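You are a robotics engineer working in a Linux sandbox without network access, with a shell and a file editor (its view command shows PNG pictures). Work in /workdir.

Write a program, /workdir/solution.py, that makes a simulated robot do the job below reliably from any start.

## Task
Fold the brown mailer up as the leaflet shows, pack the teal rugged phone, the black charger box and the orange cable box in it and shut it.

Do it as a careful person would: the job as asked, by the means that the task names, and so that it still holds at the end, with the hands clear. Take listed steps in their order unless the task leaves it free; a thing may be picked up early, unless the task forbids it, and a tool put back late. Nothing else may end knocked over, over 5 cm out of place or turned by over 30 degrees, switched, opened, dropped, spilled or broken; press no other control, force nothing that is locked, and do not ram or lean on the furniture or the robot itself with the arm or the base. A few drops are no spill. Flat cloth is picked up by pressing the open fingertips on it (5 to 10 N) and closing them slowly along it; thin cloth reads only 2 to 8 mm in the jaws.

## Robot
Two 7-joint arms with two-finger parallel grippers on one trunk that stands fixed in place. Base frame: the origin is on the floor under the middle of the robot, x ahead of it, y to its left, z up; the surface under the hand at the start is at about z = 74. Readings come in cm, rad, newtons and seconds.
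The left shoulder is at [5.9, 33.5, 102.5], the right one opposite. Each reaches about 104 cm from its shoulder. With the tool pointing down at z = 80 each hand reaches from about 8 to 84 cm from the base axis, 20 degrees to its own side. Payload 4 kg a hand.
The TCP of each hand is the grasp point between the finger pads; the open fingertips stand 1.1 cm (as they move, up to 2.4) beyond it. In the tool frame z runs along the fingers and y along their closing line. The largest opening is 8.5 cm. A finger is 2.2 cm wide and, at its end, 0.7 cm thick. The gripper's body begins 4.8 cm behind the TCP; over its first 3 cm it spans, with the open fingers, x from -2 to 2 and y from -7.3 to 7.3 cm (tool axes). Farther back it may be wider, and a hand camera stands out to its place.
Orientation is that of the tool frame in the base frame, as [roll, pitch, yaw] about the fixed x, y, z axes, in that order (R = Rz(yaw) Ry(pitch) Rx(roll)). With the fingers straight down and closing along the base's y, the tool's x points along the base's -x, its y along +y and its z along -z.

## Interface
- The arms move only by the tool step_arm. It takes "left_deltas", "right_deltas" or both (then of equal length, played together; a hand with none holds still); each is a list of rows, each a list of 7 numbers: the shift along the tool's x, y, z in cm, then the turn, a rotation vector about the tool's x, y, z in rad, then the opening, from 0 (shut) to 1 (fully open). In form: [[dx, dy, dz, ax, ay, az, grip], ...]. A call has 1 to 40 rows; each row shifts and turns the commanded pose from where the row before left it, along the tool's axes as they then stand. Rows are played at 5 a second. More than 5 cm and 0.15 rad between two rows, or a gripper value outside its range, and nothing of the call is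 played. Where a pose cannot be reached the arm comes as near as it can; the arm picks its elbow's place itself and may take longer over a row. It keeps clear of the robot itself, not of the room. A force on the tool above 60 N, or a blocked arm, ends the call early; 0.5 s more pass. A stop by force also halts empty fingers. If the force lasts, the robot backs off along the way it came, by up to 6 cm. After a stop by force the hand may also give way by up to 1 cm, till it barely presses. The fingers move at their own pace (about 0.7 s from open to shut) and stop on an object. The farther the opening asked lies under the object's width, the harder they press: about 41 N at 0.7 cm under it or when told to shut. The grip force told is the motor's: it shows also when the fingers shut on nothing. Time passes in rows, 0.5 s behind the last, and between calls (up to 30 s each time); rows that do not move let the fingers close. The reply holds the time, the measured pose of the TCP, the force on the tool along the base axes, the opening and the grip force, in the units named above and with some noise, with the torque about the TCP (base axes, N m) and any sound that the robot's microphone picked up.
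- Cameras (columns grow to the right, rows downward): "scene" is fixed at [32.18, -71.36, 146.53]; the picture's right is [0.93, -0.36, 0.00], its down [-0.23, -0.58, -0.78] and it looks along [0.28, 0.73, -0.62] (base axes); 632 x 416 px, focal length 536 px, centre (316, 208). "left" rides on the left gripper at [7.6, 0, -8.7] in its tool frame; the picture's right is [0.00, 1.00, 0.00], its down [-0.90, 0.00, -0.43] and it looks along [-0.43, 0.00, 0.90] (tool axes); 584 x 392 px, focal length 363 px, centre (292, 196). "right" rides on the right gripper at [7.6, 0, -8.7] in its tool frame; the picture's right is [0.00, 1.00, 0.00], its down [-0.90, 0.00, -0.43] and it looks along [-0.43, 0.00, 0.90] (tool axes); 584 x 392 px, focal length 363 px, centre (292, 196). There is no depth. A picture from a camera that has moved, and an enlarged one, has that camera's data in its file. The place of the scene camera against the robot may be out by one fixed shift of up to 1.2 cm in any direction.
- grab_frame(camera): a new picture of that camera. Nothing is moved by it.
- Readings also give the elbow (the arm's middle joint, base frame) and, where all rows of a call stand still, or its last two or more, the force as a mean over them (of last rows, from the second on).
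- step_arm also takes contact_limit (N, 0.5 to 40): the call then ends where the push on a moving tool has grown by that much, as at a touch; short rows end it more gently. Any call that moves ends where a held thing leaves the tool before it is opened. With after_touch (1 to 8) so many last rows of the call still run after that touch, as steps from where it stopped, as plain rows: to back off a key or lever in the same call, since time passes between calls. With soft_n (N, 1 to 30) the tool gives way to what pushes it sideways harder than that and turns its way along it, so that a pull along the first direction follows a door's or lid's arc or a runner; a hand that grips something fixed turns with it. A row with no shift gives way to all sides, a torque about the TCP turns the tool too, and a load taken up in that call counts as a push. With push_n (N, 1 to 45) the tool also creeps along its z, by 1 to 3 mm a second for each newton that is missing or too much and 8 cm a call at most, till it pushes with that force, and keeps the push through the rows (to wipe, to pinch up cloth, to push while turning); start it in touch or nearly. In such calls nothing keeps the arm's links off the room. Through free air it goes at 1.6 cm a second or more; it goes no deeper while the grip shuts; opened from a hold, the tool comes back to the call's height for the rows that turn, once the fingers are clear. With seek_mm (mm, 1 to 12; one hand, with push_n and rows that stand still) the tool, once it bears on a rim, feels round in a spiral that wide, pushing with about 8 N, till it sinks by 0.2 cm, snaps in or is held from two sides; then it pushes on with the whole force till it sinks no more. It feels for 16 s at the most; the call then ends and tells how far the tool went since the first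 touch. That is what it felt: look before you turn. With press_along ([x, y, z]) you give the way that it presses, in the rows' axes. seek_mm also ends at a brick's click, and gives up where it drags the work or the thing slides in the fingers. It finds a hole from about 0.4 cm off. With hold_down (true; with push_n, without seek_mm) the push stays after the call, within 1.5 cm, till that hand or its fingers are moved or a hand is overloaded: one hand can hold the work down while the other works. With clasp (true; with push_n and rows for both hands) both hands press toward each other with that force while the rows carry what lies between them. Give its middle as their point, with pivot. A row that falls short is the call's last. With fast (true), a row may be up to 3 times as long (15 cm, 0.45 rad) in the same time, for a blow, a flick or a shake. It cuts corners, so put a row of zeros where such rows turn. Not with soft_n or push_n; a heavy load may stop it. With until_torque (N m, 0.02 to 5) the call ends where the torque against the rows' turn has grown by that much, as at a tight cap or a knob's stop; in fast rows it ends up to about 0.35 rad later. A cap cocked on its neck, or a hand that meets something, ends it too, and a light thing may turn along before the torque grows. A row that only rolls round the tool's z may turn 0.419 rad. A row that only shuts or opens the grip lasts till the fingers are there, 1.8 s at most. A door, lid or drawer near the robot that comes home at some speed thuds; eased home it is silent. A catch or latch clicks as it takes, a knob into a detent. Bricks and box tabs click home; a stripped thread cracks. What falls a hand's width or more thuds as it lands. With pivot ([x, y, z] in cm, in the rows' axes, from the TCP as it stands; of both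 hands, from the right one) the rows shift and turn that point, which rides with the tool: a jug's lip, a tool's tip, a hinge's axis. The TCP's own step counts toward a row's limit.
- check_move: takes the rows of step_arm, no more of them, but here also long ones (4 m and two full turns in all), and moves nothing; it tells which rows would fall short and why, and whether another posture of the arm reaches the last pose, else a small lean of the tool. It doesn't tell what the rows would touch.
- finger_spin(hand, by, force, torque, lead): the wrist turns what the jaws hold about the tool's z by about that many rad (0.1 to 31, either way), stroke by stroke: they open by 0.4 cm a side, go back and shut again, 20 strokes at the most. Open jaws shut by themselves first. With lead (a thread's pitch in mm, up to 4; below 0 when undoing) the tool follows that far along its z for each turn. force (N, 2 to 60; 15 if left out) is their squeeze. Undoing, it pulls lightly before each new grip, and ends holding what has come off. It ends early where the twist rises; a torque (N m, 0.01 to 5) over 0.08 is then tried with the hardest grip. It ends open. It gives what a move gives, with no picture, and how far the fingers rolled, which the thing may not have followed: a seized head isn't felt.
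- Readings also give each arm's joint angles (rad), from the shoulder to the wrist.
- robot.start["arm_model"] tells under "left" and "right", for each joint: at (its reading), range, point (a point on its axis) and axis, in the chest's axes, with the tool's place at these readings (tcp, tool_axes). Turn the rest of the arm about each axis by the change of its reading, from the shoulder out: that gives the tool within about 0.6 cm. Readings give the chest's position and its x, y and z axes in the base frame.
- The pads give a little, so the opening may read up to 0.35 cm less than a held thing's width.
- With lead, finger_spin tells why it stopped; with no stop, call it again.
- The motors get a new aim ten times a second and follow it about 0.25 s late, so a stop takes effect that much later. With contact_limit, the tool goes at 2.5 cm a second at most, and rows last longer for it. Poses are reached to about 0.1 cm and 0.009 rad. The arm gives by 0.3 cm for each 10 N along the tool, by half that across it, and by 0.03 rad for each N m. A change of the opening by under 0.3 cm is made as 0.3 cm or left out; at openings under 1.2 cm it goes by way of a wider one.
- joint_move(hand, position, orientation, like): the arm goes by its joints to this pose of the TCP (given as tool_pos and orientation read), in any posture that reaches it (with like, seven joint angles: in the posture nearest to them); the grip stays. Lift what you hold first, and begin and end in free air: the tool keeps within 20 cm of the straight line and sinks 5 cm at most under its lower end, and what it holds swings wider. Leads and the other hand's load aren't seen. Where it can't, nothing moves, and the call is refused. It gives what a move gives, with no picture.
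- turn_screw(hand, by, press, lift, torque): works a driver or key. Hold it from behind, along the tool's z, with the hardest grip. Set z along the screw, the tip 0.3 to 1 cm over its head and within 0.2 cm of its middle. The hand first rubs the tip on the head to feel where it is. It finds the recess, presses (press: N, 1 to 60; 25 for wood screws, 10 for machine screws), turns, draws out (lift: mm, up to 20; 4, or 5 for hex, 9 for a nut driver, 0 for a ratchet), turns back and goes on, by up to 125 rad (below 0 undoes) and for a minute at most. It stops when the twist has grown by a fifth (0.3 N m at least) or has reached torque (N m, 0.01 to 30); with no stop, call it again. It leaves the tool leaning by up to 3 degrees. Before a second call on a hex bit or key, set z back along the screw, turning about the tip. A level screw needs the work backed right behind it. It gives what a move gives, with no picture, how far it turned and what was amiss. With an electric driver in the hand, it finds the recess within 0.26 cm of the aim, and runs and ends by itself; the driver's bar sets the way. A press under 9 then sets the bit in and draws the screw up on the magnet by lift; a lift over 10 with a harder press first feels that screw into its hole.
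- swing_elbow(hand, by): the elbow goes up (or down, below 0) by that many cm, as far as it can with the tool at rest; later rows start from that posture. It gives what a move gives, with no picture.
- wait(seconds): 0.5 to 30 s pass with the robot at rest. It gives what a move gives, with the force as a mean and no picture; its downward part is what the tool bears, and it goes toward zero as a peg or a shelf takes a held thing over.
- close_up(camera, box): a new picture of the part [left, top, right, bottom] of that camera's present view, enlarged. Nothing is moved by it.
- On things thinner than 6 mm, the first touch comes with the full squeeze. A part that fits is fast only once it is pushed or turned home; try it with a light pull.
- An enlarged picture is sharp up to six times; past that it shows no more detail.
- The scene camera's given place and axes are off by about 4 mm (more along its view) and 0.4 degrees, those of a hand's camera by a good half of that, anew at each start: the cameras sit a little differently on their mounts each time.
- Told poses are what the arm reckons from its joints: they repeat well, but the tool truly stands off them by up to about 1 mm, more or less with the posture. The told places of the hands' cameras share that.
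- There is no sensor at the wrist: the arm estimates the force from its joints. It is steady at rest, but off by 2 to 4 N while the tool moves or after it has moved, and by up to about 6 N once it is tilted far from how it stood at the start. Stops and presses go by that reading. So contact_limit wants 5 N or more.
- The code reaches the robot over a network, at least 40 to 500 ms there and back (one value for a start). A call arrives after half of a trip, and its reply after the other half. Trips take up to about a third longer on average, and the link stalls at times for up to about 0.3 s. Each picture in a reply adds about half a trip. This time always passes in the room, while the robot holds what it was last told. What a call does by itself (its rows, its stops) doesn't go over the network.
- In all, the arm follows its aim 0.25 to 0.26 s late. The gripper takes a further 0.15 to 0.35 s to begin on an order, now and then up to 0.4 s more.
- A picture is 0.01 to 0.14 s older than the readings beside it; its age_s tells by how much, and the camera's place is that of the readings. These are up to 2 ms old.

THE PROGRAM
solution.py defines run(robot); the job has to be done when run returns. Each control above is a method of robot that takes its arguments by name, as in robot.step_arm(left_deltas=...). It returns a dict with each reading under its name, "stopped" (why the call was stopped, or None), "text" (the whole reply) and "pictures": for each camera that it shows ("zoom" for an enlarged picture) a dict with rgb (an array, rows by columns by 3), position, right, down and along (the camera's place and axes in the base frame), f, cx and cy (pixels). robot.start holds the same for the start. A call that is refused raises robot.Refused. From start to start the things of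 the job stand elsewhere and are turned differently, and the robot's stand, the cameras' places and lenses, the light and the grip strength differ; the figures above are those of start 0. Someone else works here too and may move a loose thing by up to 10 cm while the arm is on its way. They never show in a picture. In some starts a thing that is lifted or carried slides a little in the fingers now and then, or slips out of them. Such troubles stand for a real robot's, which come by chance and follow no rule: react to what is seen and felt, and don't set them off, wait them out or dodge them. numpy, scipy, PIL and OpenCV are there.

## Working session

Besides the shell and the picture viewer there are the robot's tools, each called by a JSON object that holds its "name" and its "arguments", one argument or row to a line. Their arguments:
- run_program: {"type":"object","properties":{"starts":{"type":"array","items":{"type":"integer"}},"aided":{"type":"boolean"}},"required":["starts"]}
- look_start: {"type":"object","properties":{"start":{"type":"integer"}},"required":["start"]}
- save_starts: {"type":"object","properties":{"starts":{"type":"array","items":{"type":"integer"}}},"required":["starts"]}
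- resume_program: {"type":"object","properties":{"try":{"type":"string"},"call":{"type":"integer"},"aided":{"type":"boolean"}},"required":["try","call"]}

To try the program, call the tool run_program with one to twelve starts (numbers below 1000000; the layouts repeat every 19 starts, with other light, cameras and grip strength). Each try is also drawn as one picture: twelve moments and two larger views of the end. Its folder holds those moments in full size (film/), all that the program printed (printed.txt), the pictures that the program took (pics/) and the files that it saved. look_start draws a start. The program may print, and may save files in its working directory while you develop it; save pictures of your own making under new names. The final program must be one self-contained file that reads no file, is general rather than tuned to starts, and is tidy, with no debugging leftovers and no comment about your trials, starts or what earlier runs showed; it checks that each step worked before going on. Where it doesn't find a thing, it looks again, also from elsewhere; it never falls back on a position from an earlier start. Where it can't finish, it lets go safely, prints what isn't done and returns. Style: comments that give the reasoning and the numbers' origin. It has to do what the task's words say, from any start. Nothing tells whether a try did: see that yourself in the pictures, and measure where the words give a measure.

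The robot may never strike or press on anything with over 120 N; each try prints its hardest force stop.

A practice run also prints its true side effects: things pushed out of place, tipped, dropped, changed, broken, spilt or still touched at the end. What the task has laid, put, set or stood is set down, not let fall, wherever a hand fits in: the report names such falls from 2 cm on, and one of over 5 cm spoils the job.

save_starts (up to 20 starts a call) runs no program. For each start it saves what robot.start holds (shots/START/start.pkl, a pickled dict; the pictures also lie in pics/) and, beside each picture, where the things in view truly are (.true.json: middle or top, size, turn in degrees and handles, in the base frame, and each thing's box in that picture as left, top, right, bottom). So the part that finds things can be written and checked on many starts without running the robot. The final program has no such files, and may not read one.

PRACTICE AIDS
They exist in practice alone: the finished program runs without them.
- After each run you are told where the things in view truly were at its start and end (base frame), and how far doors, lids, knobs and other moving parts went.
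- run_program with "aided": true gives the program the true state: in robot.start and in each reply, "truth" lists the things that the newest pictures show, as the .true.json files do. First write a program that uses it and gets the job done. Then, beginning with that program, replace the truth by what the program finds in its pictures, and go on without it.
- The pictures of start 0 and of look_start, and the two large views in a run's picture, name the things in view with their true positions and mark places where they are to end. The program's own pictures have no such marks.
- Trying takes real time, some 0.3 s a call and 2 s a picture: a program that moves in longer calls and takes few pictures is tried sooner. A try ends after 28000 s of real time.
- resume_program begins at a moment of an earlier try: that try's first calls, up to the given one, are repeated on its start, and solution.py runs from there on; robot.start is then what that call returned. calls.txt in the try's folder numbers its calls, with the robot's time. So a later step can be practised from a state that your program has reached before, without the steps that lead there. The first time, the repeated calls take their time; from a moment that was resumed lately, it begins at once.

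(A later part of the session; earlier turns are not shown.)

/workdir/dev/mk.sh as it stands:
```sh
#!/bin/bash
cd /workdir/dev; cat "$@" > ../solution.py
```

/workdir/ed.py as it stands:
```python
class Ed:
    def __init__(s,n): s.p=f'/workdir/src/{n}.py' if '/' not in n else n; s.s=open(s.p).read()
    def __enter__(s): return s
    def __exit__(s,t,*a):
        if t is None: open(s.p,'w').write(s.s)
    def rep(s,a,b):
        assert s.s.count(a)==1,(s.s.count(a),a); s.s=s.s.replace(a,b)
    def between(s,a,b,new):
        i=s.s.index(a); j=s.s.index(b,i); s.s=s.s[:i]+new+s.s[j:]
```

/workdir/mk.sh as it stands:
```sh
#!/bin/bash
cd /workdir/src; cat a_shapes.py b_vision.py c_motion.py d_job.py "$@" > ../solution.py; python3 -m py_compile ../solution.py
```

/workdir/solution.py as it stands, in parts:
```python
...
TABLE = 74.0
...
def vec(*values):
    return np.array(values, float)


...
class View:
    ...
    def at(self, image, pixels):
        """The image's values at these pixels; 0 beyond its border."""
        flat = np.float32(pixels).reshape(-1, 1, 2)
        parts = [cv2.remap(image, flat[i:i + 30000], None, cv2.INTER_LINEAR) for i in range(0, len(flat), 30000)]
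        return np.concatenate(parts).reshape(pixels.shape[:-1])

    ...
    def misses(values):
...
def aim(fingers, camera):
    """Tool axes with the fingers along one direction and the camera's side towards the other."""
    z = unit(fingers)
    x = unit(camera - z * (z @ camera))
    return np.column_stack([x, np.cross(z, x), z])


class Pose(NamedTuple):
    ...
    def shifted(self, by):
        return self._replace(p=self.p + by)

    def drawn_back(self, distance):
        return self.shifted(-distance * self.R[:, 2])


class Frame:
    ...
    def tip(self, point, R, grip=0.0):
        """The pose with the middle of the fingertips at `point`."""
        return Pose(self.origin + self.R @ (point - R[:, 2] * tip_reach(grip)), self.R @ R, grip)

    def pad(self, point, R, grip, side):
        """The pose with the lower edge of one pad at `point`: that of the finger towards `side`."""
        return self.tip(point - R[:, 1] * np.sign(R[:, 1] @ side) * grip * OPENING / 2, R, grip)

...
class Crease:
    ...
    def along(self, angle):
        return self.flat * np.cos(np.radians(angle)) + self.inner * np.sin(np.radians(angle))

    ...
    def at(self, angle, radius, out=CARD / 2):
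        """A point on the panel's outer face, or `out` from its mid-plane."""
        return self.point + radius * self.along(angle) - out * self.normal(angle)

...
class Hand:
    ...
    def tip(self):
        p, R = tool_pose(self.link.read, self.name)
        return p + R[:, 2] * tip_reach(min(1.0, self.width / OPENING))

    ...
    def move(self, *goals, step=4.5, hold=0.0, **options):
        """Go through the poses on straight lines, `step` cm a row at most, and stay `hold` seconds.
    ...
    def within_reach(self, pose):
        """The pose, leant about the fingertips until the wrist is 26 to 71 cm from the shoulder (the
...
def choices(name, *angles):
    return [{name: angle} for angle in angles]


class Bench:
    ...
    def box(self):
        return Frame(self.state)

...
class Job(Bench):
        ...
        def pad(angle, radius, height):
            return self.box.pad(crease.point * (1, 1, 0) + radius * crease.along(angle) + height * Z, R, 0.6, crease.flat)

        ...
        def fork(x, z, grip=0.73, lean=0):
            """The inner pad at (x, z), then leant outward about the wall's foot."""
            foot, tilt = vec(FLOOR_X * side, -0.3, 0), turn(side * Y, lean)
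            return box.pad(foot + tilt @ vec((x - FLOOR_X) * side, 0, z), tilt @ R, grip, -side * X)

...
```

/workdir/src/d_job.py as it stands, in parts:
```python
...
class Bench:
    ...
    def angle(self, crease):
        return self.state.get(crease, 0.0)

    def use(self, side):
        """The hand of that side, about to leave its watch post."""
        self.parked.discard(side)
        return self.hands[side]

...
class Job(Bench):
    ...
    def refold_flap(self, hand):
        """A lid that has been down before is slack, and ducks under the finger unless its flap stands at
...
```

```bash
cd /workdir && python3 - <<'E'
from ed import Ed
with Ed('d_job') as e:
    e.rep("""        lid, flap = self.lid_angle, self.angle('flap')
        ready = max(45, flap)  # the lid's stiffness alone bends the flap to 45 degrees on the way down
""","""        # The finger has to come down behind the flap, so that counts as no more bent than its crease can keep.
        lid, flap = self.lid_angle, min(self.angle('flap'), 36 if self.lid_angle < 120 else 70)
        ready = max(45, flap)  # the lid's stiffness bends the flap to 45 degrees on the way down
""")
    e.rep("""        if 120 < self.lid_angle < 160:
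            self.refold_flap(self.use(s))
        hand = self.use(s)
        # A lid that stays lower than 20 degrees over the box has its flap in already.
""","""        # A lid that has missed the box rests 35 degrees over it; one that stays under 20 has its flap in.
        if 120 < self.lid_angle < 160:
            self.refold_flap(self.use(s))
        hand = self.use(s)
""")
E
sed -n '/def refold_flap/,/def lid_is_shut/p' src/d_job.py; sed -n '/if self.angle(f.{hand.name} inner/,/for grip in (0.5/p' src/d_job.py; awk 'length>125' src/[abcd]_*.py
```

```text
    def refold_flap(self, hand):
        """A lid that has been down before is slack, and ducks under the finger unless its flap stands at
        60 degrees. A push on the flap's edge, which aims at the lid's hinge, folds it that far."""
        box, s, lid, flap = self.box, hand.side, self.lid_angle, self.angle('flap')

        def push(share, gap=0.0):
            edge = LID_HINGE.next(lid + share * (140 - lid), LID).at(flap + share * (122 - flap), FLAP, 0)
            return box.tip(edge + vec(2 * s, -1.1 - gap, -1.2), aim(vec(0, -0.15 * (1 - share), -1), -Y))

        hand.travel(push(0, 2).shifted(box.R @ vec(14 * s, 0, 6)), push(0, 2).shifted(4 * Z))
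        hand.move(push(0, 2), *map(push, np.linspace(0, 1, 9)), step=1, hold=5)
        hand.move(*map(push, (0.8, 0.6, 0.4)), push(0.4, 2), push(0.4, 2).shifted(box.R @ vec(16 * s, 0, 6)), step=2)
        self.state.update(lid=140 - self.angle('back'), flap=65)
        self.park(s)
        self.look(choices('lid', 50, 40, 60), choices('flap', 65, 50, 35))

    def tuck_flap(self, hand, axes):
        """One finger of the open hand bends the flap in while it brings the lid down; the other ends the job."""
        s, box, grip = hand.side, self.box, 0.85
        hinge = Crease(LID_HINGE.point - 1.5 * s * X, Y)
        # The finger has to come down behind the flap, so that counts as no more bent than its crease can keep.
        lid, flap = self.lid_angle, min(self.angle('flap'), 36 if self.lid_angle < 120 else 70)
        ready = max(45, flap)  # the lid's stiffness bends the flap to 45 degrees on the way down

        def on_flap(lid, flap):
            return hinge.next(lid, LID).at(flap, 3.6)

        def lead(share):
            """Until the flap is level it is the finger's outer side that touches it."""
            angle, bend = lid + share * (148 - lid), flap + share * (ready - flap)
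            return box.pad(on_flap(angle, bend) + 0.75 * ramp(angle + bend, 185, 165) * Y, axes(), grip, -Y)

        def straddle(lid, flap, gap=0.0):
            """The front pad on the flap and the rear fingertip `gap` cm over the lid."""
            front, span = on_flap(lid, flap), grip * OPENING + 0.7
            offset = front - hinge.at(lid, 0, CARD / 2 + gap)
            across = offset @ hinge.normal(lid)
            line = -across * hinge.normal(lid) - np.sqrt(span ** 2 - across ** 2) * hinge.along(lid)
            return box.pad(front, axes(line[2] / line[1]), grip, -Y)

        behind = lead(0).shifted(-1.3 * box.R @ hinge.normal(lid + flap))
        hand.travel(behind.shifted(box.R @ vec(14 * s, 1, 5.5)), behind.shifted(box.R @ vec(s, 1, 4.5)))
        hand.move(behind, *map(lead, np.linspace(0.12, 1, 8)), step=2.5)
        # At 32 degrees over the box the flap's edge swings in clear of the front wall.
        hand.move(*[box.pad(on_flap(148, bend), axes(), grip, -Y) for bend in (60, 75, 90, 100) if bend > ready],
                  straddle(149, 112, 0.2), straddle(155, 111), straddle(160, 108), step=0.7)
        R = box.R.T @ hand.pose.R
        rear = box.local(hand.pose.p) + R[:, 2] * tip_reach(grip) + R[:, 1] * np.sign(R[1, 1]) * grip * OPENING / 2
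        hand.move(box.pad(rear, R, 1.0, Y), hold=0.4)
        hand.move(*[box.pad(hinge.at(angle, radius), R, 1.0, Y) for angle, radius in ((165, 4.8), (172, 5.6), (177, 6.5), (180, 7))],
                  step=0.5)
        hand.move(hand.pose.shifted(Z), step=0.3)
        hand.move(hand.pose.shifted(4 * Z), step=1)

    def shut_lid(self):
        def axes(slope=0.0):
            return aim(vec(-0.2 * s, slope, -1), s * X)

        self.pin_wall()
        s, box = self.worker, self.box
        # A lid that has missed the box rests 35 degrees over it; one that stays under 20 has its flap in.
        if 120 < self.lid_angle < 160:
            self.refold_flap(self.use(s))
        hand = self.use(s)
        if self.lid_angle < 160:
            self.tuck_flap(hand, axes)
        else:
            hand.travel(box.tip(vec(14 * s, -4, 16), axes()))
        # Press it home at its front edge, long enough for its crease to set.
        hand.move(box.tip(vec(0, -4, 12), axes()))
        if not hand.lower(7, limit=10, step=0.5):
            raise Snag('the lid was not under the finger')
        hand.press(15, seconds=7)
        hand.move(hand.pose.shifted(2 * Z), step=0.4)
        hand.lift_off(2 * Z)
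        hand.move(hand.pose.shifted(box.R @ vec(16 * s, 0, 8)))
        self.state.update(lid=90, flap=90)
        self.park(s)
        self.unpin()

    def lid_is_shut(self):
        if self.angle(f'{hand.name} inner') < 40:
            self.stand_side_flap(hand)
            # The inner finger rolls the flap's end over, which also brings the wall upright.
            hand.move(*[fork(*way) for way in ((22, 13), (21.5, 7.5), (19, 7.5), (17, 9), (14, 10.5), (10.8, 11),
                                               (9.3, 10.7), (7.7, 9.8), (6.5, 8.4), (6, 6.9), (6.1, 5.5))])
            down = [(6.4, z) for z in (4.2, 3, 1.8, 0.7)]
        else:
            # A wall that did not lock has sprung out by 40 degrees, its flap square to it. It is taken as
            # it leans and stood up; the pad would not slide on the flap, so it follows the arc of its end.
            hand.travel(fork(4.9, 14, 0.8, 40))
            hand.move(fork(4.9, 8, 0.8, 40), fork(4.9, 5.9, 0.8, 40), *[fork(4.9, 5.8, 0.66, lean) for lean in (30, 20, 10, 0)])
            down = [(5.2, 4.6, 0.62), (5.8, 3.6, 0.56), (6.6, 2.8, 0.5), (6.9, 1.8, 0.5), (6.9, 0.7, 0.5)]
        self.state.update(self.side_wall(side, 50, 50, 50))
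        hand.move(*[fork(*way) for way in down])
        for grip in (0.5, 0.35, 0.25, 0.17, 0, 0.3):
        self.look(choices('front', 85, 75, 65), choices('back', 85, 75, 65), *[choices(ear, 90, 45, 10, -13) for ear in ears],
            hand.move(fork(4.9, 8, 0.8, 40), fork(4.9, 5.9, 0.8, 40), *[fork(4.9, 5.8, 0.66, lean) for lean in (30, 20, 10, 0)])
        hand.move(*[box.pad(hinge.at(angle, radius), R, 1.0, Y) for angle, radius in ((165, 4.8), (172, 5.6), (177, 6.5), (180, 7))],
```

```bash
cd /workdir && awk 'length>120{print FILENAME": "FNR": "$0}' src/[abcd]_*.py
```

```text
src/b_vision.py: 129:         drop = cv2.filter2D(self.at(self.contrasts[shape.colour], line), -1, vec(1, 1, 1, 1, 0, -1, -1, -1, -1)[None] / 4)
src/b_vision.py: 184:     return state, (abs(misses(values)) < np.maximum(0.25, 2.5 * pixel)).sum() / max(least, sum(pair[3] for pair in pairs))
src/d_job.py: 211:             hand.move(hand.pose.drawn_back(6), hand.pose.drawn_back(10).shifted(self.box.R @ vec(12 * hand.side, -2, 2)))
src/d_job.py: 226:                     hand.move(hand.pose.shifted(max(0, TABLE + 22 - hand.tip[2]) * Z + self.box.R @ vec(8 * side, 0, 0)))
src/d_job.py: 351:             return self.box.pad(crease.point * (1, 1, 0) + radius * crease.along(angle) + height * Z, R, 0.6, crease.flat)
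src/d_job.py: 485:         self.look(choices('front', 85, 75, 65), choices('back', 85, 75, 65), *[choices(ear, 90, 45, 10, -13) for ear in ears],
src/d_job.py: 534:             hand.move(fork(4.9, 8, 0.8, 40), fork(4.9, 5.9, 0.8, 40), *[fork(4.9, 5.8, 0.66, lean) for lean in (30, 20, 10, 0)])
src/d_job.py: 581:             return hand.within_reach(place.tip((item.held_at + above) * Z, aim(-Z, way * Y), narrow))._replace(grip=wide)
src/d_job.py: 645:         hand.move(*[hand.pose.shifted(self.box.R @ way) for way in (vec(0, -1.5, 3), vec(0, -5.5, 5), vec(22 * s, -5.5, 8))])
src/d_job.py: 766:         hand.move(*[box.pad(hinge.at(angle, radius), R, 1.0, Y) for angle, radius in ((165, 4.8), (172, 5.6), (177, 6.5), (180, 7))],
```

```bash
cd /workdir && python3 - <<'E'
from ed import Ed
with Ed('b_vision') as e:
    e.rep("""        drop = cv2.filter2D(self.at(self.contrasts[shape.colour], line), -1, vec(1, 1, 1, 1, 0, -1, -1, -1, -1)[None] / 4)
""","""        profiles = self.at(self.contrasts[shape.colour], line)
        drop = cv2.filter2D(profiles, -1, vec(1, 1, 1, 1, 0, -1, -1, -1, -1)[None] / 4)
""")
    e.rep("""    return state, (abs(misses(values)) < np.maximum(0.25, 2.5 * pixel)).sum() / max(least, sum(pair[3] for pair in pairs))
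""","""    agreeing = (abs(misses(values)) < np.maximum(0.25, 2.5 * pixel)).sum()
    return state, agreeing / max(least, sum(pair[3] for pair in pairs))
""")
with Ed('d_job') as e:
    e.rep("""            hand.move(hand.pose.drawn_back(6), hand.pose.drawn_back(10).shifted(self.box.R @ vec(12 * hand.side, -2, 2)))
""","""            aside = self.box.R @ vec(12 * hand.side, -2, 2)
            hand.move(hand.pose.drawn_back(6), hand.pose.drawn_back(10).shifted(aside))
""")
    e.rep("""                    hand.move(hand.pose.shifted(max(0, TABLE + 22 - hand.tip[2]) * Z + self.box.R @ vec(8 * side, 0, 0)))
""","""                    hand.move(hand.pose.shifted(self.box.R @ vec(8 * side, 0, max(0, TABLE + 22 - hand.tip[2]))))
""")
    e.rep("""            return self.box.pad(crease.point * (1, 1, 0) + radius * crease.along(angle) + height * Z, R, 0.6, crease.flat)
""","""            point = crease.point * (1, 1, 0) + radius * crease.along(angle) + height * Z
            return self.box.pad(point, R, 0.6, crease.flat)
""")
    e.rep("""choices('back', 85, 75, 65), *[choices(ear, 90, 45, 10, -13) for ear in ears],
                  around=True)""","""choices('back', 85, 75, 65),
                  *[choices(ear, 90, 45, 10, -13) for ear in ears], around=True)""")
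    e.rep("""fork(4.9, 5.9, 0.8, 40), *[fork(4.9, 5.8,""","""fork(4.9, 5.9, 0.8, 40),
                      *[fork(4.9, 5.8,""")
    e.rep("""            return hand.within_reach(place.tip((item.held_at + above) * Z, aim(-Z, way * Y), narrow))._replace(grip=wide)
""","""            upright = place.tip((item.held_at + above) * Z, aim(-Z, way * Y), narrow)
            return hand.within_reach(upright)._replace(grip=wide)
""")
    e.rep("""        hand.move(*[hand.pose.shifted(self.box.R @ way) for way in (vec(0, -1.5, 3), vec(0, -5.5, 5), vec(22 * s, -5.5, 8))])
""","""        hand.move(*[hand.pose.shifted(self.box.R @ way) for way in ((0, -1.5, 3), (0, -5.5, 5), (22 * s, -5.5, 8))])
""")
    e.rep("""R, 1.0, Y) for angle, radius in ((165, 4.8), (172, 5.6), (177, 6.5), (180, 7))],
                  step=0.5)""","""R, 1.0, Y)
                    for angle, radius in ((165, 4.8), (172, 5.6), (177, 6.5), (180, 7))], step=0.5)""")
E
awk 'length>120{print FILENAME": "FNR": "$0}' src/[abcd]_*.py; ./mk.sh; python3 -m pyflakes solution.py 2>&1 | head; grep -n "truth\|dev only\|open(" solution.py; wc -l solution.py; cp solution.py /workdir/dev/solution_clean_v1.py
```

```text
python3.13: No module named pyflakes
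1515 solution.py
```

{"name": "run_program", "arguments": {
  "starts": [760,761,762,763,764,765,766,767,768,769,770,771]
}}

```text
start 760: the program ran to its end; ended at 728 s after 333 calls; force stops 0; side effects: none; picture: runs/060_start760/film.png
truly, at the start (base frame, cm): brown mailer middle [48.4, 2.3, 74.1], turned -109.0 degrees; teal rugged phone middle [78.0, 25.4, 74.8], turned 133.0 degrees; brown mailer inside top [48.8, 2.2, 74.3], turned -109.0 degrees; black charger box middle [59.0, -28.4, 75.3], turned 136.0 degrees; orange cable box middle [76.9, -34.6, 74.9], turned 169.0 degrees; brown mailer left front ear middle [44.0, 16.7, 74.1], turned to -0.0 degrees (shut 90.0, open 0.0); brown mailer left outer wall middle [52.7, 14.6, 74.1], turned to -0.0 degrees (shut 90.0, open 0.0); brown mailer front wall middle [39.9, 5.3, 74.1], turned to 0.0 degrees (shut 90.0, open 0.0); brown mailer left wall top middle [53.8, 17.9, 74.1], turned to -0.0 degrees (shut 90.0, open 0.0); brown mailer left inner wall middle [54.9, 21.1, 74.1], turned to 0.0 degrees (shut 90.0, open 0.0); brown mailer right inner wall middle [41.9, -16.5, 74.1], turned to 0.0 degrees (shut 90.0, open 0.0); brown mailer right wall top middle [43.0, -13.3, 74.1], turned to 0.0 degrees (shut 90.0, open 0.0); brown mailer right outer wall middle [44.1, -10.0, 74.1], turned to -0.0 degrees (shut 90.0, open 0.0); brown mailer left back ear middle [60.8, 10.8, 74.1], turned to 0.0 degrees (shut 90.0, open 0.0); brown mailer right back ear middle [52.8, -12.1, 74.1], turned to -0.0 degrees (shut 90.0, open 0.0); brown mailer right front ear middle [36.0, -6.2, 74.1], turned to -0.0 degrees (shut 90.0, open 0.0)
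truly, at the end (base frame, cm): brown mailer right wall top middle [51.3, -8.5, 80.4], turned to 91.7 degrees (shut 90.0, open 0.0); brown mailer left wall top middle [53.0, 10.4, 80.4], turned to 92.6 degrees (shut 90.0, open 0.0); blue narrow plug middle [53.2, 45.3, 74.4], turned -90.0 degrees; brown mailer right outer wall middle [51.3, -8.9, 77.3], turned to 89.6 degrees (shut 90.0, open 0.0); brown mailer left outer wall middle [53.1, 10.7, 77.3], turned to 89.6 degrees (shut 90.0, open 0.0); brown mailer right lid wing middle [51.5, -7.7, 77.9], turned to 90.0 degrees (shut 90.0, open 0.0); brown mailer right inner wall middle [51.4, -8.2, 77.3], turned to 87.7 degrees (shut 90.0, open 0.0); brown mailer left lid wing middle [53.1, 9.6, 77.9], turned to 89.0 degrees (shut 90.0, open 0.0); brown mailer left inner wall middle [53.0, 10.0, 77.3], turned to 86.7 degrees (shut 90.0, open 0.0); blue usb cable middle [45.1, 47.5, 74.2]; blue wide plug middle [53.2, 49.7, 74.4], turned -90.0 degrees; black cased phone middle [72.6, 47.5, 79.7], turned -90.0 degrees; yellow narrow plug middle [53.2, 55.1, 74.4], turned -90.0 degrees; brown mailer lid middle [52.2, 0.9, 80.2], turned to 91.5 degrees (shut 90.0, open 0.0); brown mailer back wall middle [58.0, 0.4, 77.3], turned to 90.8 degrees (shut 90.0, open 0.0); yellow usb cable middle [45.1, 57.3, 74.2]
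truly, parts that move: brown mailer left front ear turns from 90 (shut) to 0 (open) degrees: -0 at the start, -27.9 to 163.3 on the way, 89.5 at the end; brown mailer left outer wall turns from 90 (shut) to 0 (open) degrees: -0 at the start, -0.1 to 90.4 on the way, 89.6 at the end; brown mailer front wall turns from 90 (shut) to 0 (open) degrees: 0 at the start, 0 to 146.9 on the way, 89.4 at the end; brown mailer left wall top turns from 90 (shut) to 0 (open) degrees: -0 at the start, -0.5 to 98.6 on the way, 92.6 at the end; brown mailer left inner wall turns from 90 (shut) to 0 (open) degrees: 0 at the start, 0 to 100.2 on the way, 86.7 at the end; brown mailer right inner wall turns from 90 (shut) to 0 (open) degrees: 0 at the start, 0 to 110 on the way, 87.7 at the end; brown mailer right wall top turns from 90 (shut) to 0 (open) degrees: 0 at the start, -0.2 to 98.4 on the way, 91.7 at the end; brown mailer right outer wall turns from 90 (shut) to 0 (open) degrees: -0 at the start, -0.1 to 90.4 on the way, 89.6 at the end

start 761: the program ran to its end; ended at 657 s after 333 calls; force stops 0; side effects: none; picture: runs/060_start761/film.png
truly, at the start (base frame, cm): brown mailer middle [49.4, -5.8, 74.1], turned -114.0 degrees; teal rugged phone middle [68.6, 33.0, 74.8], turned -16.0 degrees; brown mailer inside top [49.7, -6.0, 74.3], turned -114.0 degrees; black charger box middle [59.5, -36.5, 75.3], turned 8.0 degrees; orange cable box middle [70.3, -32.6, 74.9], turned 138.0 degrees; brown mailer right back ear middle [52.7, -20.5, 74.1], turned to 0.0 degrees (shut 90.0, open 0.0); brown mailer right wall top middle [42.8, -20.9, 74.1], turned to 0.0 degrees (shut 90.0, open 0.0); brown mailer right inner wall middle [41.4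, -24.1, 74.1], turned to 0.0 degrees (shut 90.0, open 0.0); brown mailer right outer wall middle [44.2, -17.7, 74.1], turned to -0.0 degrees (shut 90.0, open 0.0); brown mailer right lid wing middle [61.5, -23.1, 74.1], turned to 0.0 degrees (shut 90.0, open 0.0); brown mailer right front ear middle [36.4, -13.3, 74.1], turned to -0.0 degrees (shut 90.0, open 0.0); brown mailer left inner wall middle [57.4, 12.4, 74.1], turned to 0.0 degrees (shut 90.0, open 0.0); brown mailer left wall top middle [56.0, 9.3, 74.1], turned to 0.0 degrees (shut 90.0, open 0.0); brown mailer left front ear middle [46.1, 8.9, 74.1], turned to -0.0 degrees (shut 90.0, open 0.0); brown mailer left outer wall middle [54.6, 6.1, 74.1], turned to -0.0 degrees (shut 90.0, open 0.0); brown mailer back wall middle [57.7, -9.4, 74.1], turned to -0.0 degrees (shut 90.0, open 0.0)
truly, at the end (base frame, cm): brown mailer right wall top middle [52.0, -10.5, 80.4], turned to 91.9 degrees (shut 90.0, open 0.0); brown mailer left wall top middle [53.8, 8.5, 80.4], turned to 92.5 degrees (shut 90.0, open 0.0); brown mailer right outer wall middle [52.0, -10.8, 77.3], turned to 89.6 degrees (shut 90.0, open 0.0); brown mailer left outer wall middle [53.8, 8.8, 77.3], turned to 89.6 degrees (shut 90.0, open 0.0); brown mailer right lid wing middle [52.2, -9.7, 77.9], turned to 89.8 degrees (shut 90.0, open 0.0); brown mailer left lid wing middle [53.8, 7.7, 77.9], turned to 89.0 degrees (shut 90.0, open 0.0); brown mailer right inner wall middle [52.0, -10.1, 77.3], turned to 87.4 degrees (shut 90.0, open 0.0); brown mailer left inner wall middle [53.8, 8.1, 77.3], turned to 86.8 degrees (shut 90.0, open 0.0); blue narrow plug middle [53.2, 50.3, 74.4], turned -90.0 degrees; powerbank middle [57.0,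 -57.0, 75.5], turned -90.0 degrees; powerbank lid middle [46.0, -55.0, 75.2], turned -87.0 degrees; blue usb cable middle [45.1, 52.5, 74.2]; brown mailer lid middle [53.0, -1.0, 80.2], turned to 91.5 degrees (shut 90.0, open 0.0); blue wide plug middle [53.2, 54.7, 74.4], turned -90.0 degrees; cell clamp middle [57.0, -58.7, 75.5], turned -90.0 degrees; black cased phone middle [72.6, 52.5, 79.7], turned -90.0 degrees
truly, parts that move: brown mailer right back ear turns from 90 (shut) to 0 (open) degrees: 0 at the start, -29.1 to 154.5 on the way, 89.5 at the end; brown mailer right wall top turns from 90 (shut) to 0 (open) degrees: 0 at the start, -0.3 to 98.7 on the way, 91.9 at the end; brown mailer right inner wall turns from 90 (shut) to 0 (open) degrees: 0 at the start, 0 to 110.3 on the way, 87.4 at the end; brown mailer right outer wall turns from 90 (shut) to 0 (open) degrees: -0 at the start, -0.1 to 90.4 on the way, 89.6 at the end; brown mailer right lid wing turns from 90 (shut) to 0 (open) degrees: 0 at the start, 0 to 156.2 on the way, 89.8 at the end; brown mailer right front ear turns from 90 (shut) to 0 (open) degrees: -0 at the start, -29.2 to 162.1 on the way, 89.5 at the end; brown mailer left inner wall turns from 90 (shut) to 0 (open) degrees: 0 at the start, 0 to 109.9 on the way, 86.8 at the end; brown mailer left wall top turns from 90 (shut) to 0 (open) degrees: 0 at the start, -0.1 to 98.2 on the way, 92.5 at the end

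start 762: the program ran to its end; ended at 700 s after 349 calls; force stops 0; side effects: none; picture: runs/060_start762/film.png
truly, at the start (base frame, cm): brown mailer middle [35.5, -2.2, 74.1], turned -93.0 degrees; teal rugged phone middle [73.1, 35.0, 74.8], turned 6.0 degrees; brown mailer inside top [35.9, -2.2, 74.3], turned -93.0 degrees; black charger box middle [39.4, -37.4, 75.3], turned -51.0 degrees; orange cable box middle [56.8, -26.6, 74.9], turned 56.0 degrees; brown mailer left back ear middle [44.9, 9.6, 74.1], turned to 0.0 degrees (shut 90.0, open 0.0); brown mailer left outer wall middle [36.1, 10.8, 74.1], turned to -0.0 degrees (shut 90.0, open 0.0); brown mailer left lid wing middle [54.0, 8.1, 74.1], turned to 0.0 degrees (shut 90.0, open 0.0); brown mailer right back ear middle [43.9, -14.7, 74.1], turned to -0.0 degrees (shut 90.0, open 0.0); brown mailer left wall top middle [36.2, 14.3, 74.1], turned to 0.0 degrees (shut 90.0, open 0.0); brown mailer right lid wing middle [53.0, -14.0, 74.1], turned to 0.0 degrees (shut 90.0, open 0.0); brown mailer left inner wall middle [36.4, 17.7, 74.1], turned to 0.0 degrees (shut 90.0, open 0.0); brown mailer right inner wall middle [34.6, -22.0, 74.1], turned to 0.0 degrees (shut 90.0, open 0.0); brown mailer back wall middle [44.6, -2.6, 74.1], turned to -0.0 degrees (shut 90.0, open 0.0); brown mailer right wall top middle [34.8, -18.6, 74.1], turned to 0.0 degrees (shut 90.0, open 0.0); brown mailer lid middle [53.4, -2.9, 74.1], turned to -0.0 degrees (shut 90.0, open 0.0)
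truly, at the end (base frame, cm): black cased phone middle [62.6, 47.5, 79.7], turned -90.0 degrees; brown mailer right wall top middle [49.4, -5.4, 80.4], turned to 91.1 degrees (shut 90.0, open 0.0); brown mailer left wall top middle [49.8, 13.6, 80.4], turned to 92.4 degrees (shut 90.0, open 0.0); blue narrow plug middle [43.2, 45.3, 74.4], turned -90.0 degrees; brown mailer right outer wall middle [49.4, -5.8, 77.3], turned to 89.6 degrees (shut 90.0, open 0.0); brown mailer left outer wall middle [49.9, 13.9, 77.3], turned to 89.6 degrees (shut 90.0, open 0.0); blue wide plug middle [43.2, 49.7, 74.4], turned -90.0 degrees; brown mailer right lid wing middle [49.5, -4.6, 77.9], turned to 89.0 degrees (shut 90.0, open 0.0); brown mailer left lid wing middle [49.9, 12.8, 77.9], turned to 89.3 degrees (shut 90.0, open 0.0); brown mailer right inner wall middle [49.4, -5.0, 77.3], turned to 88.3 degrees (shut 90.0, open 0.0); brown mailer left inner wall middle [49.8, 13.2, 77.3], turned to 87.0 degrees (shut 90.0, open 0.0); blue usb cable middle [35.1, 47.5, 74.2]; white cased phone middle [62.6, 56.5, 79.7], turned -90.0 degrees; yellow narrow plug middle [43.2, 55.1, 74.4], turned -90.0 degrees; brown mailer lid middle [49.7, 4.1, 80.2], turned to 91.5 degrees (shut 90.0, open 0.0); yellow wide plug middle [43.2, 59.5, 74.4], turned -90.0 degrees
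truly, parts that move: brown mailer left back ear turns from 90 (shut) to 0 (open) degrees: 0 at the start, -30.7 to 158.3 on the way, 89.5 at the end; brown mailer left outer wall turns from 90 (shut) to 0 (open) degrees: -0 at the start, -0.1 to 90.4 on the way, 89.6 at the end; brown mailer left lid wing turns from 90 (shut) to 0 (open) degrees: 0 at the start, -1.5 to 155.3 on the way, 89.3 at the end; brown mailer right back ear turns from 90 (shut) to 0 (open) degrees: -0 at the start, -29.7 to 162.9 on the way, 89.5 at the end; brown mailer left wall top turns from 90 (shut) to 0 (open) degrees: 0 at the start, -0.2 to 98.7 on the way, 92.4 at the end; brown mailer right lid wing turns from 90 (shut) to 0 (open) degrees: 0 at the start, 0 to 154.1 on the way, 89 at the end; brown mailer left inner wall turns from 90 (shut) to 0 (open) degrees: 0 at the start, 0 to 109.5 on the way, 87 at the end; brown mailer right inner wall turns from 90 (shut) to 0 (open) degrees: 0 at the start, 0 to 100.7 on the way, 88.3 at the end

start 763: the program ran to its end; ended at 812 s after 348 calls; force stops 0; side effects: none; picture: runs/060_start763/film.png
truly, at the start (base frame, cm): brown mailer middle [32.3, -7.0, 74.1], turned -76.0 degrees; teal rugged phone middle [49.4, 30.5, 74.8], turned -115.0 degrees; brown mailer inside top [32.7, -6.9, 74.3], turned -76.0 degrees; black charger box middle [27.3, -34.7, 75.3], turned -48.0 degrees; orange cable box middle [48.3, -31.3, 74.9], turned 109.0 degrees; brown mailer left back ear middle [38.0, 6.9, 74.1], turned to 0.0 degrees (shut 90.0, open 0.0); brown mailer back wall middle [41.1, -4.8, 74.1], turned to -0.0 degrees (shut 90.0, open 0.0); brown mailer left outer wall middle [29.1, 5.6, 74.1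], turned to -0.0 degrees (shut 90.0, open 0.0); brown mailer left lid wing middle [47.1, 8.1, 74.1], turned to 0.0 degrees (shut 90.0, open 0.0); brown mailer left wall top middle [28.3, 9.0, 74.1], turned to -0.0 degrees (shut 90.0, open 0.0); brown mailer lid middle [49.7, -2.6, 74.1], turned to -0.0 degrees (shut 90.0, open 0.0); brown mailer left inner wall middle [27.5, 12.3, 74.1], turned to 0.0 degrees (shut 90.0, open 0.0); brown mailer right inner wall middle [37.1, -26.3, 74.1], turned to 0.0 degrees (shut 90.0, open 0.0); brown mailer left front ear middle [20.7, 2.6, 74.1], turned to -0.0 degrees (shut 90.0, open 0.0); brown mailer front wall middle [23.5, -9.2, 74.1], turned to 0.0 degrees (shut 90.0, open 0.0); brown mailer right wall top middle [36.2, -23.0, 74.1], turned to 0.0 degrees (shut 90.0, open 0.0)
truly, at the end (base frame, cm): brown mailer left wall top middle [47.0, 8.1, 80.4], turned to 92.0 degrees (shut 90.0, open 0.0); brown mailer right wall top middle [47.4, -10.9, 80.4], turned to 91.9 degrees (shut 90.0, open 0.0); black cased phone middle [57.6, 47.5, 79.7], turned -90.0 degrees; brown mailer left outer wall middle [47.0, 8.4, 77.3], turned to 89.6 degrees (shut 90.0, open 0.0); brown mailer right outer wall middle [47.4, -11.3, 77.3], turned to 89.6 degrees (shut 90.0, open 0.0); brown mailer left lid wing middle [47.1, 7.3, 77.9], turned to 89.0 degrees (shut 90.0, open 0.0); brown mailer left inner wall middle [47.0, 7.7, 77.3], turned to 87.3 degrees (shut 90.0, open 0.0); brown mailer right lid wing middle [47.5, -10.1, 77.9], turned to 89.2 degrees (shut 90.0, open 0.0); brown mailer right inner wall middle [47.4, -10.5, 77.3], turned to 87.5 degrees (shut 90.0, open 0.0); blue narrow plug middle [38.2, 45.3, 74.4], turned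 -90.0 degrees; blue wide plug middle [38.2, 49.7, 74.4], turned -90.0 degrees; brown mailer lid middle [47.3, -1.4, 80.2], turned to 91.5 degrees (shut 90.0, open 0.0); white cased phone middle [57.6, 56.5, 79.7], turned -90.0 degrees; blue usb cable middle [30.1, 47.5, 74.2]; powerbank middle [42.0, -62.0, 75.5], turned -90.0 degrees; brown mailer back wall middle [53.0, -1.3, 77.3], turned to 90.8 degrees (shut 90.0, open 0.0)
truly, parts that move: brown mailer left back ear turns from 90 (shut) to 0 (open) degrees: 0 at the start, -29.7 to 156.7 on the way, 89.5 at the end; brown mailer back wall turns from 90 (shut) to 0 (open) degrees: -0 at the start, -0.1 to 148.6 on the way, 90.8 at the end; brown mailer left outer wall turns from 90 (shut) to 0 (open) degrees: -0 at the start, -0.1 to 90.4 on the way, 89.6 at the end; brown mailer left lid wing turns from 90 (shut) to 0 (open) degrees: 0 at the start, 0 to 153.3 on the way, 89 at the end; brown mailer left wall top turns from 90 (shut) to 0 (open) degrees: -0 at the start, -0.2 to 98.6 on the way, 92 at the end; brown mailer lid turns from 90 (shut) to 0 (open) degrees: -0 at the start, -4 to 91.5 on the way, 91.5 at the end; brown mailer left inner wall turns from 90 (shut) to 0 (open) degrees: 0 at the start, 0 to 110.5 on the way, 87.3 at the end; brown mailer right inner wall turns from 90 (shut) to 0 (open) degrees: 0 at the start, 0 to 110.1 on the way, 87.5 at the end

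start 764: the program ran to its end; ended at 764 s after 357 calls; force stops 0; side effects: none; picture: runs/060_start764/film.png
truly, at the start (base frame, cm): brown mailer middle [49.2, -2.1, 74.1], turned -118.0 degrees; teal rugged phone middle [64.2, 30.6, 74.8], turned -146.0 degrees; brown mailer inside top [49.5, -2.3, 74.3], turned -118.0 degrees; black charger box middle [50.2, -24.9, 75.3], turned -96.0 degrees; orange cable box middle [62.4, -44.0, 74.9], turned -169.0 degrees; brown mailer right inner wall middle [39.9, -19.8, 74.1], turned to 0.0 degrees (shut 90.0, open 0.0); brown mailer right back ear middle [51.4, -17.0, 74.1], turned to -0.0 degrees (shut 90.0, open 0.0); brown mailer right wall top middle [41.5, -16.7, 74.1], turned to 0.0 degrees (shut 90.0, open 0.0); brown mailer right outer wall middle [43.1, -13.6, 74.1], turned to -0.0 degrees (shut 90.0, open 0.0); brown mailer right lid wing middle [60.0, -20.3, 74.1], turned to 0.0 degrees (shut 90.0, open 0.0); brown mailer left front ear middle [46.9, 12.8, 74.1], turned to -0.0 degrees (shut 90.0, open 0.0); brown mailer front wall middle [41.2, 2.1, 74.1], turned to 0.0 degrees (shut 90.0, open 0.0); brown mailer left outer wall middle [55.2, 9.4, 74.1], turned to -0.0 degrees (shut 90.0, open 0.0); brown mailer right front ear middle [35.6, -8.7, 74.1], turned to -0.0 degrees (shut 90.0, open 0.0); brown mailer left wall top middle [56.8, 12.5, 74.1], turned to -0.0 degrees (shut 90.0, open 0.0); brown mailer back wall middle [57.2, -6.3, 74.1], turned to -0.0 degrees (shut 90.0, open 0.0)
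truly, at the end (base frame, cm): blue narrow plug middle [53.2, 45.3, 74.4], turned -90.0 degrees; brown mailer left wall top middle [53.1, 14.5, 80.4], turned to 92.5 degrees (shut 90.0, open 0.0); brown mailer right wall top middle [52.4, -4.5, 80.4], turned to 90.6 degrees (shut 90.0, open 0.0); blue wide plug middle [53.2, 49.7, 74.4], turned -90.0 degrees; blue usb cable middle [45.1, 47.5, 74.2]; brown mailer left outer wall middle [53.1, 14.8, 77.3], turned to 89.6 degrees (shut 90.0, open 0.0); brown mailer right outer wall middle [52.4, -4.9, 77.3], turned to 89.6 degrees (shut 90.0, open 0.0); brown mailer left lid wing middle [53.2, 13.7, 77.9], turned to 89.5 degrees (shut 90.0, open 0.0); brown mailer right lid wing middle [52.5, -3.7, 77.9], turned to 89.5 degrees (shut 90.0, open 0.0); brown mailer right inner wall middle [52.4, -4.2, 77.3], turned to 88.7 degrees (shut 90.0, open 0.0); brown mailer left inner wall middle [53.1, 14.1, 77.3], turned to 86.9 degrees (shut 90.0, open 0.0); black cased phone middle [72.6, 47.5, 79.7], turned -90.0 degrees; yellow narrow plug middle [53.2, 55.1, 74.4], turned -90.0 degrees; yellow usb cable middle [45.1, 57.3, 74.2]; yellow wide plug middle [53.2, 59.5, 74.4], turned -90.0 degrees; white cased phone middle [72.6, 56.5, 79.7], turned -90.0 degrees
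truly, parts that move: brown mailer right inner wall turns from 90 (shut) to 0 (open) degrees: 0 at the start, 0 to 109.7 on the way, 88.7 at the end; brown mailer right back ear turns from 90 (shut) to 0 (open) degrees: -0 at the start, -28.3 to 154.3 on the way, 89.5 at the end; brown mailer right wall top turns from 90 (shut) to 0 (open) degrees: 0 at the start, -0.3 to 98.9 on the way, 90.6 at the end; brown mailer right outer wall turns from 90 (shut) to 0 (open) degrees: -0 at the start, -0 to 90.4 on the way, 89.6 at the end; brown mailer right lid wing turns from 90 (shut) to 0 (open) degrees: 0 at the start, 0 to 155.5 on the way, 89.5 at the end; brown mailer left front ear turns from 90 (shut) to 0 (open) degrees: -0 at the start, -27.9 to 163.5 on the way, 89.5 at the end; brown mailer front wall turns from 90 (shut) to 0 (open) degrees: 0 at the start, 0 to 146.9 on the way, 89.3 at the end; brown mailer left outer wall turns from 90 (shut) to 0 (open) degrees: -0 at the start, -0.1 to 90.4 on the way, 89.6 at the end

start 765: the program ran to its end; ended at 765 s after 379 calls; force stops 0; side effects: none; picture: runs/060_start765/film.png
truly, at the start (base frame, cm): brown mailer middle [56.8, -4.0, 74.1], turned -19.0 degrees; teal rugged phone middle [71.0, 39.4, 74.8], turned -7.0 degrees; brown mailer inside top [56.9, -3.6, 74.3], turned -19.0 degrees; black charger box middle [43.0, -28.8, 75.3], turned -146.0 degrees; orange cable box middle [68.9, -30.6, 74.9], turned 180.0 degrees; brown mailer left lid wing middle [52.1, 16.6, 74.1], turned to 0.0 degrees (shut 90.0, open 0.0); brown mailer left back ear middle [48.1, 8.3, 74.1], turned to 0.0 degrees (shut 90.0, open 0.0); brown mailer lid middle [62.5, 13.0, 74.1], turned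 to -0.0 degrees (shut 90.0, open 0.0); brown mailer tuck flap middle [65.2, 21.1, 74.1], turned to -0.0 degrees (shut 90.0, open 0.0); brown mailer front wall middle [53.9, -12.6, 74.1], turned to 0.0 degrees (shut 90.0, open 0.0); brown mailer back wall middle [59.7, 4.6, 74.1], turned to -0.0 degrees (shut 90.0, open 0.0); brown mailer right front ear middle [65.4, -16.4, 74.1], turned to -0.0 degrees (shut 90.0, open 0.0); brown mailer left outer wall middle [44.5, 0.1, 74.1], turned to -0.0 degrees (shut 90.0, open 0.0); brown mailer left wall top middle [41.1, 1.3, 74.1], turned to 0.0 degrees (shut 90.0, open 0.0); brown mailer left inner wall middle [37.9, 2.4, 74.1], turned to 0.0 degrees (shut 90.0, open 0.0); brown mailer left front ear middle [42.4, -8.6, 74.1], turned to -0.0 degrees (shut 90.0, open 0.0)
truly, at the end (base frame, cm): brown mailer right wall top middle [53.1, -9.2, 80.4], turned to 92.1 degrees (shut 90.0, open 0.0); brown mailer left wall top middle [51.9, 9.8, 80.4], turned to 92.2 degrees (shut 90.0, open 0.0); brown mailer right outer wall middle [53.1, -9.6, 77.3], turned to 89.6 degrees (shut 90.0, open 0.0); brown mailer left outer wall middle [51.9, 10.1, 77.3], turned to 89.6 degrees (shut 90.0, open 0.0); brown mailer right lid wing middle [53.1, -8.4, 77.9], turned to 89.0 degrees (shut 90.0, open 0.0); brown mailer right inner wall middle [53.0, -8.8, 77.3], turned to 87.3 degrees (shut 90.0, open 0.0); brown mailer left lid wing middle [52.1, 9.0, 77.9], turned to 89.0 degrees (shut 90.0, open 0.0); brown mailer left inner wall middle [51.9, 9.4, 77.3], turned to 87.2 degrees (shut 90.0, open 0.0); blue narrow plug middle [53.2, 50.3, 74.4], turned -90.0 degrees; blue usb cable middle [45.1, 52.5, 74.2]; powerbank middle [57.0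, -57.0, 75.5], turned -90.0 degrees; blue wide plug middle [53.2, 54.7, 74.4], turned -90.0 degrees; powerbank lid middle [46.0, -55.0, 75.2], turned -87.0 degrees; brown mailer lid middle [52.6, 0.3, 80.2], turned to 91.5 degrees (shut 90.0, open 0.0); black cased phone middle [72.6, 52.5, 79.7], turned -90.0 degrees; brown mailer front wall middle [46.6, -0.1, 77.3], turned to 89.3 degrees (shut 90.0, open 0.0)
truly, parts that move: brown mailer left lid wing turns from 90 (shut) to 0 (open) degrees: 0 at the start, -0.1 to 153.5 on the way, 89 at the end; brown mailer left back ear turns from 90 (shut) to 0 (open) degrees: 0 at the start, -27.8 to 156.3 on the way, 89.5 at the end; brown mailer lid turns from 90 (shut) to 0 (open) degrees: -0 at the start, -3.8 to 91.5 on the way, 91.5 at the end; brown mailer tuck flap turns from 90 (shut) to 0 (open) degrees: -0 at the start, -1.1 to 107.7 on the way, 88.1 at the end; brown mailer front wall turns from 90 (shut) to 0 (open) degrees: 0 at the start, 0 to 146.3 on the way, 89.3 at the end; brown mailer back wall turns from 90 (shut) to 0 (open) degrees: -0 at the start, -0.2 to 147.9 on the way, 90.8 at the end; brown mailer right front ear turns from 90 (shut) to 0 (open) degrees: -0 at the start, -27.5 to 165.2 on the way, 89.5 at the end; brown mailer left outer wall turns from 90 (shut) to 0 (open) degrees: -0 at the start, -0.1 to 90.4 on the way, 89.6 at the end
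packing the orange cable box: the orange cable box slipped out

start 766: the program ran to its end; ended at 714 s after 350 calls; force stops 0; side effects: none; picture: runs/060_start766/film.png
truly, at the start (base frame, cm): brown mailer middle [33.1, -10.2, 74.1], turned -89.0 degrees; teal rugged phone middle [54.7, 18.4, 74.8], turned -168.0 degrees; brown mailer inside top [33.5, -10.2, 74.3], turned -89.0 degrees; black charger box middle [46.8, -47.7, 75.3], turned 167.0 degrees; orange cable box middle [59.0, -35.0, 74.9], turned 147.0 degrees; brown mailer left back ear middle [41.8, 2.1, 74.1], turned to 0.0 degrees (shut 90.0, open 0.0); brown mailer left outer wall middle [32.9, 2.8, 74.1], turned to -0.0 degrees (shut 90.0, open 0.0); brown mailer left wall top middle [32.8, 6.3, 74.1], turned to 0.0 degrees (shut 90.0, open 0.0); brown mailer left inner wall middle [32.7, 9.7, 74.1], turned to 0.0 degrees (shut 90.0, open 0.0); brown mailer back wall middle [42.2, -10.0, 74.1], turned to -0.0 degrees (shut 90.0, open 0.0); brown mailer left lid wing middle [50.9, 1.2, 74.1], turned to 0.0 degrees (shut 90.0, open 0.0); brown mailer left front ear middle [24.0, 1.8, 74.1], turned to -0.0 degrees (shut 90.0, open 0.0); brown mailer right inner wall middle [33.5, -30.1, 74.1], turned to 0.0 degrees (shut 90.0, open 0.0); brown mailer lid middle [51.0, -9.8, 74.1], turned to -0.0 degrees (shut 90.0, open 0.0); brown mailer front wall middle [24.1, -10.3, 74.1], turned to 0.0 degrees (shut 90.0, open 0.0); brown mailer right back ear middle [42.2, -22.1, 74.1], turned to -0.0 degrees (shut 90.0, open 0.0)
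truly, at the end (base frame, cm): brown mailer left wall top middle [46.4, 5.9, 80.4], turned to 92.0 degrees (shut 90.0, open 0.0); black cased phone middle [57.6, 42.5, 79.7], turned -90.0 degrees; brown mailer right wall top middle [47.3, -13.1, 80.4], turned to 92.6 degrees (shut 90.0, open 0.0); brown mailer left outer wall middle [46.4, 6.3, 77.3], turned to 89.6 degrees (shut 90.0, open 0.0); blue narrow plug middle [38.2, 40.3, 74.4], turned -90.0 degrees; brown mailer right outer wall middle [47.3, -13.4, 77.3], turned to 89.6 degrees (shut 90.0, open 0.0); brown mailer left lid wing middle [46.6, 5.2, 77.9], turned to 89.0 degrees (shut 90.0, open 0.0); brown mailer left inner wall middle [46.5, 5.6, 77.3], turned to 87.4 degrees (shut 90.0, open 0.0); brown mailer right lid wing middle [47.3, -12.3, 77.9], turned to 89.0 degrees (shut 90.0, open 0.0); brown mailer right inner wall middle [47.3, -12.7, 77.3], turned to 86.7 degrees (shut 90.0, open 0.0); blue wide plug middle [38.2, 44.7, 74.4], turned -90.0 degrees; white cased phone middle [57.6, 51.5, 79.7], turned -90.0 degrees; blue usb cable middle [30.1, 42.5, 74.2]; brown mailer lid middle [46.9, -3.6, 80.2], turned to 91.5 degrees (shut 90.0, open 0.0); yellow narrow plug middle [38.2, 50.1, 74.4], turned -90.0 degrees; brown mailer back wall middle [52.7, -3.3, 77.3], turned to 90.8 degrees (shut 90.0, open 0.0)
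truly, parts that move: brown mailer left back ear turns from 90 (shut) to 0 (open) degrees: 0 at the start, -30.3 to 156.5 on the way, 89.5 at the end; brown mailer left outer wall turns from 90 (shut) to 0 (open) degrees: -0 at the start, -0.1 to 90.4 on the way, 89.6 at the end; brown mailer left wall top turns from 90 (shut) to 0 (open) degrees: 0 at the start, -0.2 to 98.3 on the way, 92 at the end; brown mailer left inner wall turns from 90 (shut) to 0 (open) degrees: 0 at the start, 0 to 101.6 on the way, 87.4 at the end; brown mailer back wall turns from 90 (shut) to 0 (open) degrees: -0 at the start, -0 to 148.4 on the way, 90.8 at the end; brown mailer left lid wing turns from 90 (shut) to 0 (open) degrees: 0 at the start, 0 to 151.9 on the way, 89 at the end; brown mailer left front ear turns from 90 (shut) to 0 (open) degrees: -0 at the start, -27.9 to 161.3 on the way, 89.5 at the end; brown mailer right inner wall turns from 90 (shut) to 0 (open) degrees: 0 at the start, 0 to 110.4 on the way, 86.7 at the end

start 767: the program ran to its end; ended at 801 s after 349 calls; force stops 0; side effects: none; picture: runs/060_start767/film.png
truly, at the start (base frame, cm): brown mailer middle [42.7, -8.1, 74.1], turned -71.0 degrees; teal rugged phone middle [41.2, 28.7, 74.8], turned 176.0 degrees; brown mailer inside top [43.1, -7.9, 74.3], turned -71.0 degrees; black charger box middle [45.3, -39.8, 75.3], turned -149.0 degrees; orange cable box middle [69.4, -39.6, 74.9], turned 149.0 degrees; brown mailer left outer wall middle [38.5, 4.2, 74.1], turned to -0.0 degrees (shut 90.0, open 0.0); brown mailer left wall top middle [37.3, 7.5, 74.1], turned to -0.0 degrees (shut 90.0, open 0.0); powerbank middle [47.0, -67.0, 75.5], turned -90.0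 degrees; brown mailer left front ear middle [30.3, 0.5, 74.1], turned to -0.0 degrees (shut 90.0, open 0.0); brown mailer left inner wall middle [36.2, 10.8, 74.1], turned to 0.0 degrees (shut 90.0, open 0.0); brown mailer left back ear middle [47.2, 6.3, 74.1], turned to 0.0 degrees (shut 90.0, open 0.0); brown mailer right inner wall middle [49.2, -26.9, 74.1], turned to 0.0 degrees (shut 90.0, open 0.0); cell clamp middle [47.0, -68.7, 75.5], turned -90.0 degrees; brown mailer front wall middle [34.1, -11.0, 74.1], turned to 0.0 degrees (shut 90.0, open 0.0); green cell middle [48.4, -68.7, 75.1], turned -90.0 degrees; brown mailer back wall middle [51.3, -5.1, 74.1], turned to -0.0 degrees (shut 90.0, open 0.0)
truly, at the end (base frame, cm): brown mailer left wall top middle [50.0, 5.0, 80.4], turned to 91.9 degrees (shut 90.0, open 0.0); brown mailer right wall top middle [50.6, -14.1, 80.4], turned to 92.6 degrees (shut 90.0, open 0.0); black cased phone middle [62.6, 42.5, 79.7], turned -90.0 degrees; brown mailer left outer wall middle [50.0, 5.3, 77.3], turned to 89.6 degrees (shut 90.0, open 0.0); blue narrow plug middle [43.2, 40.3, 74.4], turned -90.0 degrees; brown mailer right outer wall middle [50.6, -14.4, 77.3], turned to 89.6 degrees (shut 90.0, open 0.0); brown mailer left lid wing middle [50.1, 4.2, 77.9], turned to 89.0 degrees (shut 90.0, open 0.0); brown mailer left inner wall middle [50.0, 4.6, 77.3], turned to 87.4 degrees (shut 90.0, open 0.0); brown mailer right lid wing middle [50.6, -13.3, 77.9], turned to 89.0 degrees (shut 90.0, open 0.0); brown mailer right inner wall middle [50.6, -13.7, 77.3], turned to 86.7 degrees (shut 90.0, open 0.0); blue wide plug middle [43.2, 44.7, 74.4], turned -90.0 degrees; blue usb cable middle [35.1, 42.5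, 74.2]; white cased phone middle [62.6, 51.5, 79.7], turned -90.0 degrees; brown mailer lid middle [50.3, -4.5, 80.2], turned to 91.5 degrees (shut 90.0, open 0.0); yellow narrow plug middle [43.2, 50.1, 74.4], turned -90.0 degrees; brown mailer back wall middle [56.1, -4.4, 77.3], turned to 90.8 degrees (shut 90.0, open 0.0)
truly, parts that move: brown mailer left outer wall turns from 90 (shut) to 0 (open) degrees: -0 at the start, -0.1 to 90.4 on the way, 89.6 at the end; brown mailer left wall top turns from 90 (shut) to 0 (open) degrees: -0 at the start, -0.5 to 98.7 on the way, 91.9 at the end; brown mailer left front ear turns from 90 (shut) to 0 (open) degrees: -0 at the start, -32.5 to 159.2 on the way, 89.5 at the end; brown mailer left inner wall turns from 90 (shut) to 0 (open) degrees: 0 at the start, 0 to 110.3 on the way, 87.4 at the end; brown mailer left back ear turns from 90 (shut) to 0 (open) degrees: 0 at the start, -29.5 to 157.8 on the way, 89.5 at the end; brown mailer right inner wall turns from 90 (shut) to 0 (open) degrees: 0 at the start, 0 to 110.1 on the way, 86.7 at the end; brown mailer front wall turns from 90 (shut) to 0 (open) degrees: 0 at the start, 0 to 148.1 on the way, 89.4 at the end; brown mailer back wall turns from 90 (shut) to 0 (open) degrees: -0 at the start, -0 to 148.3 on the way, 90.8 at the end

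start 768: the program ran to its end; ended at 770 s after 333 calls; force stops 0; side effects: none; picture: runs/060_start768/film.png
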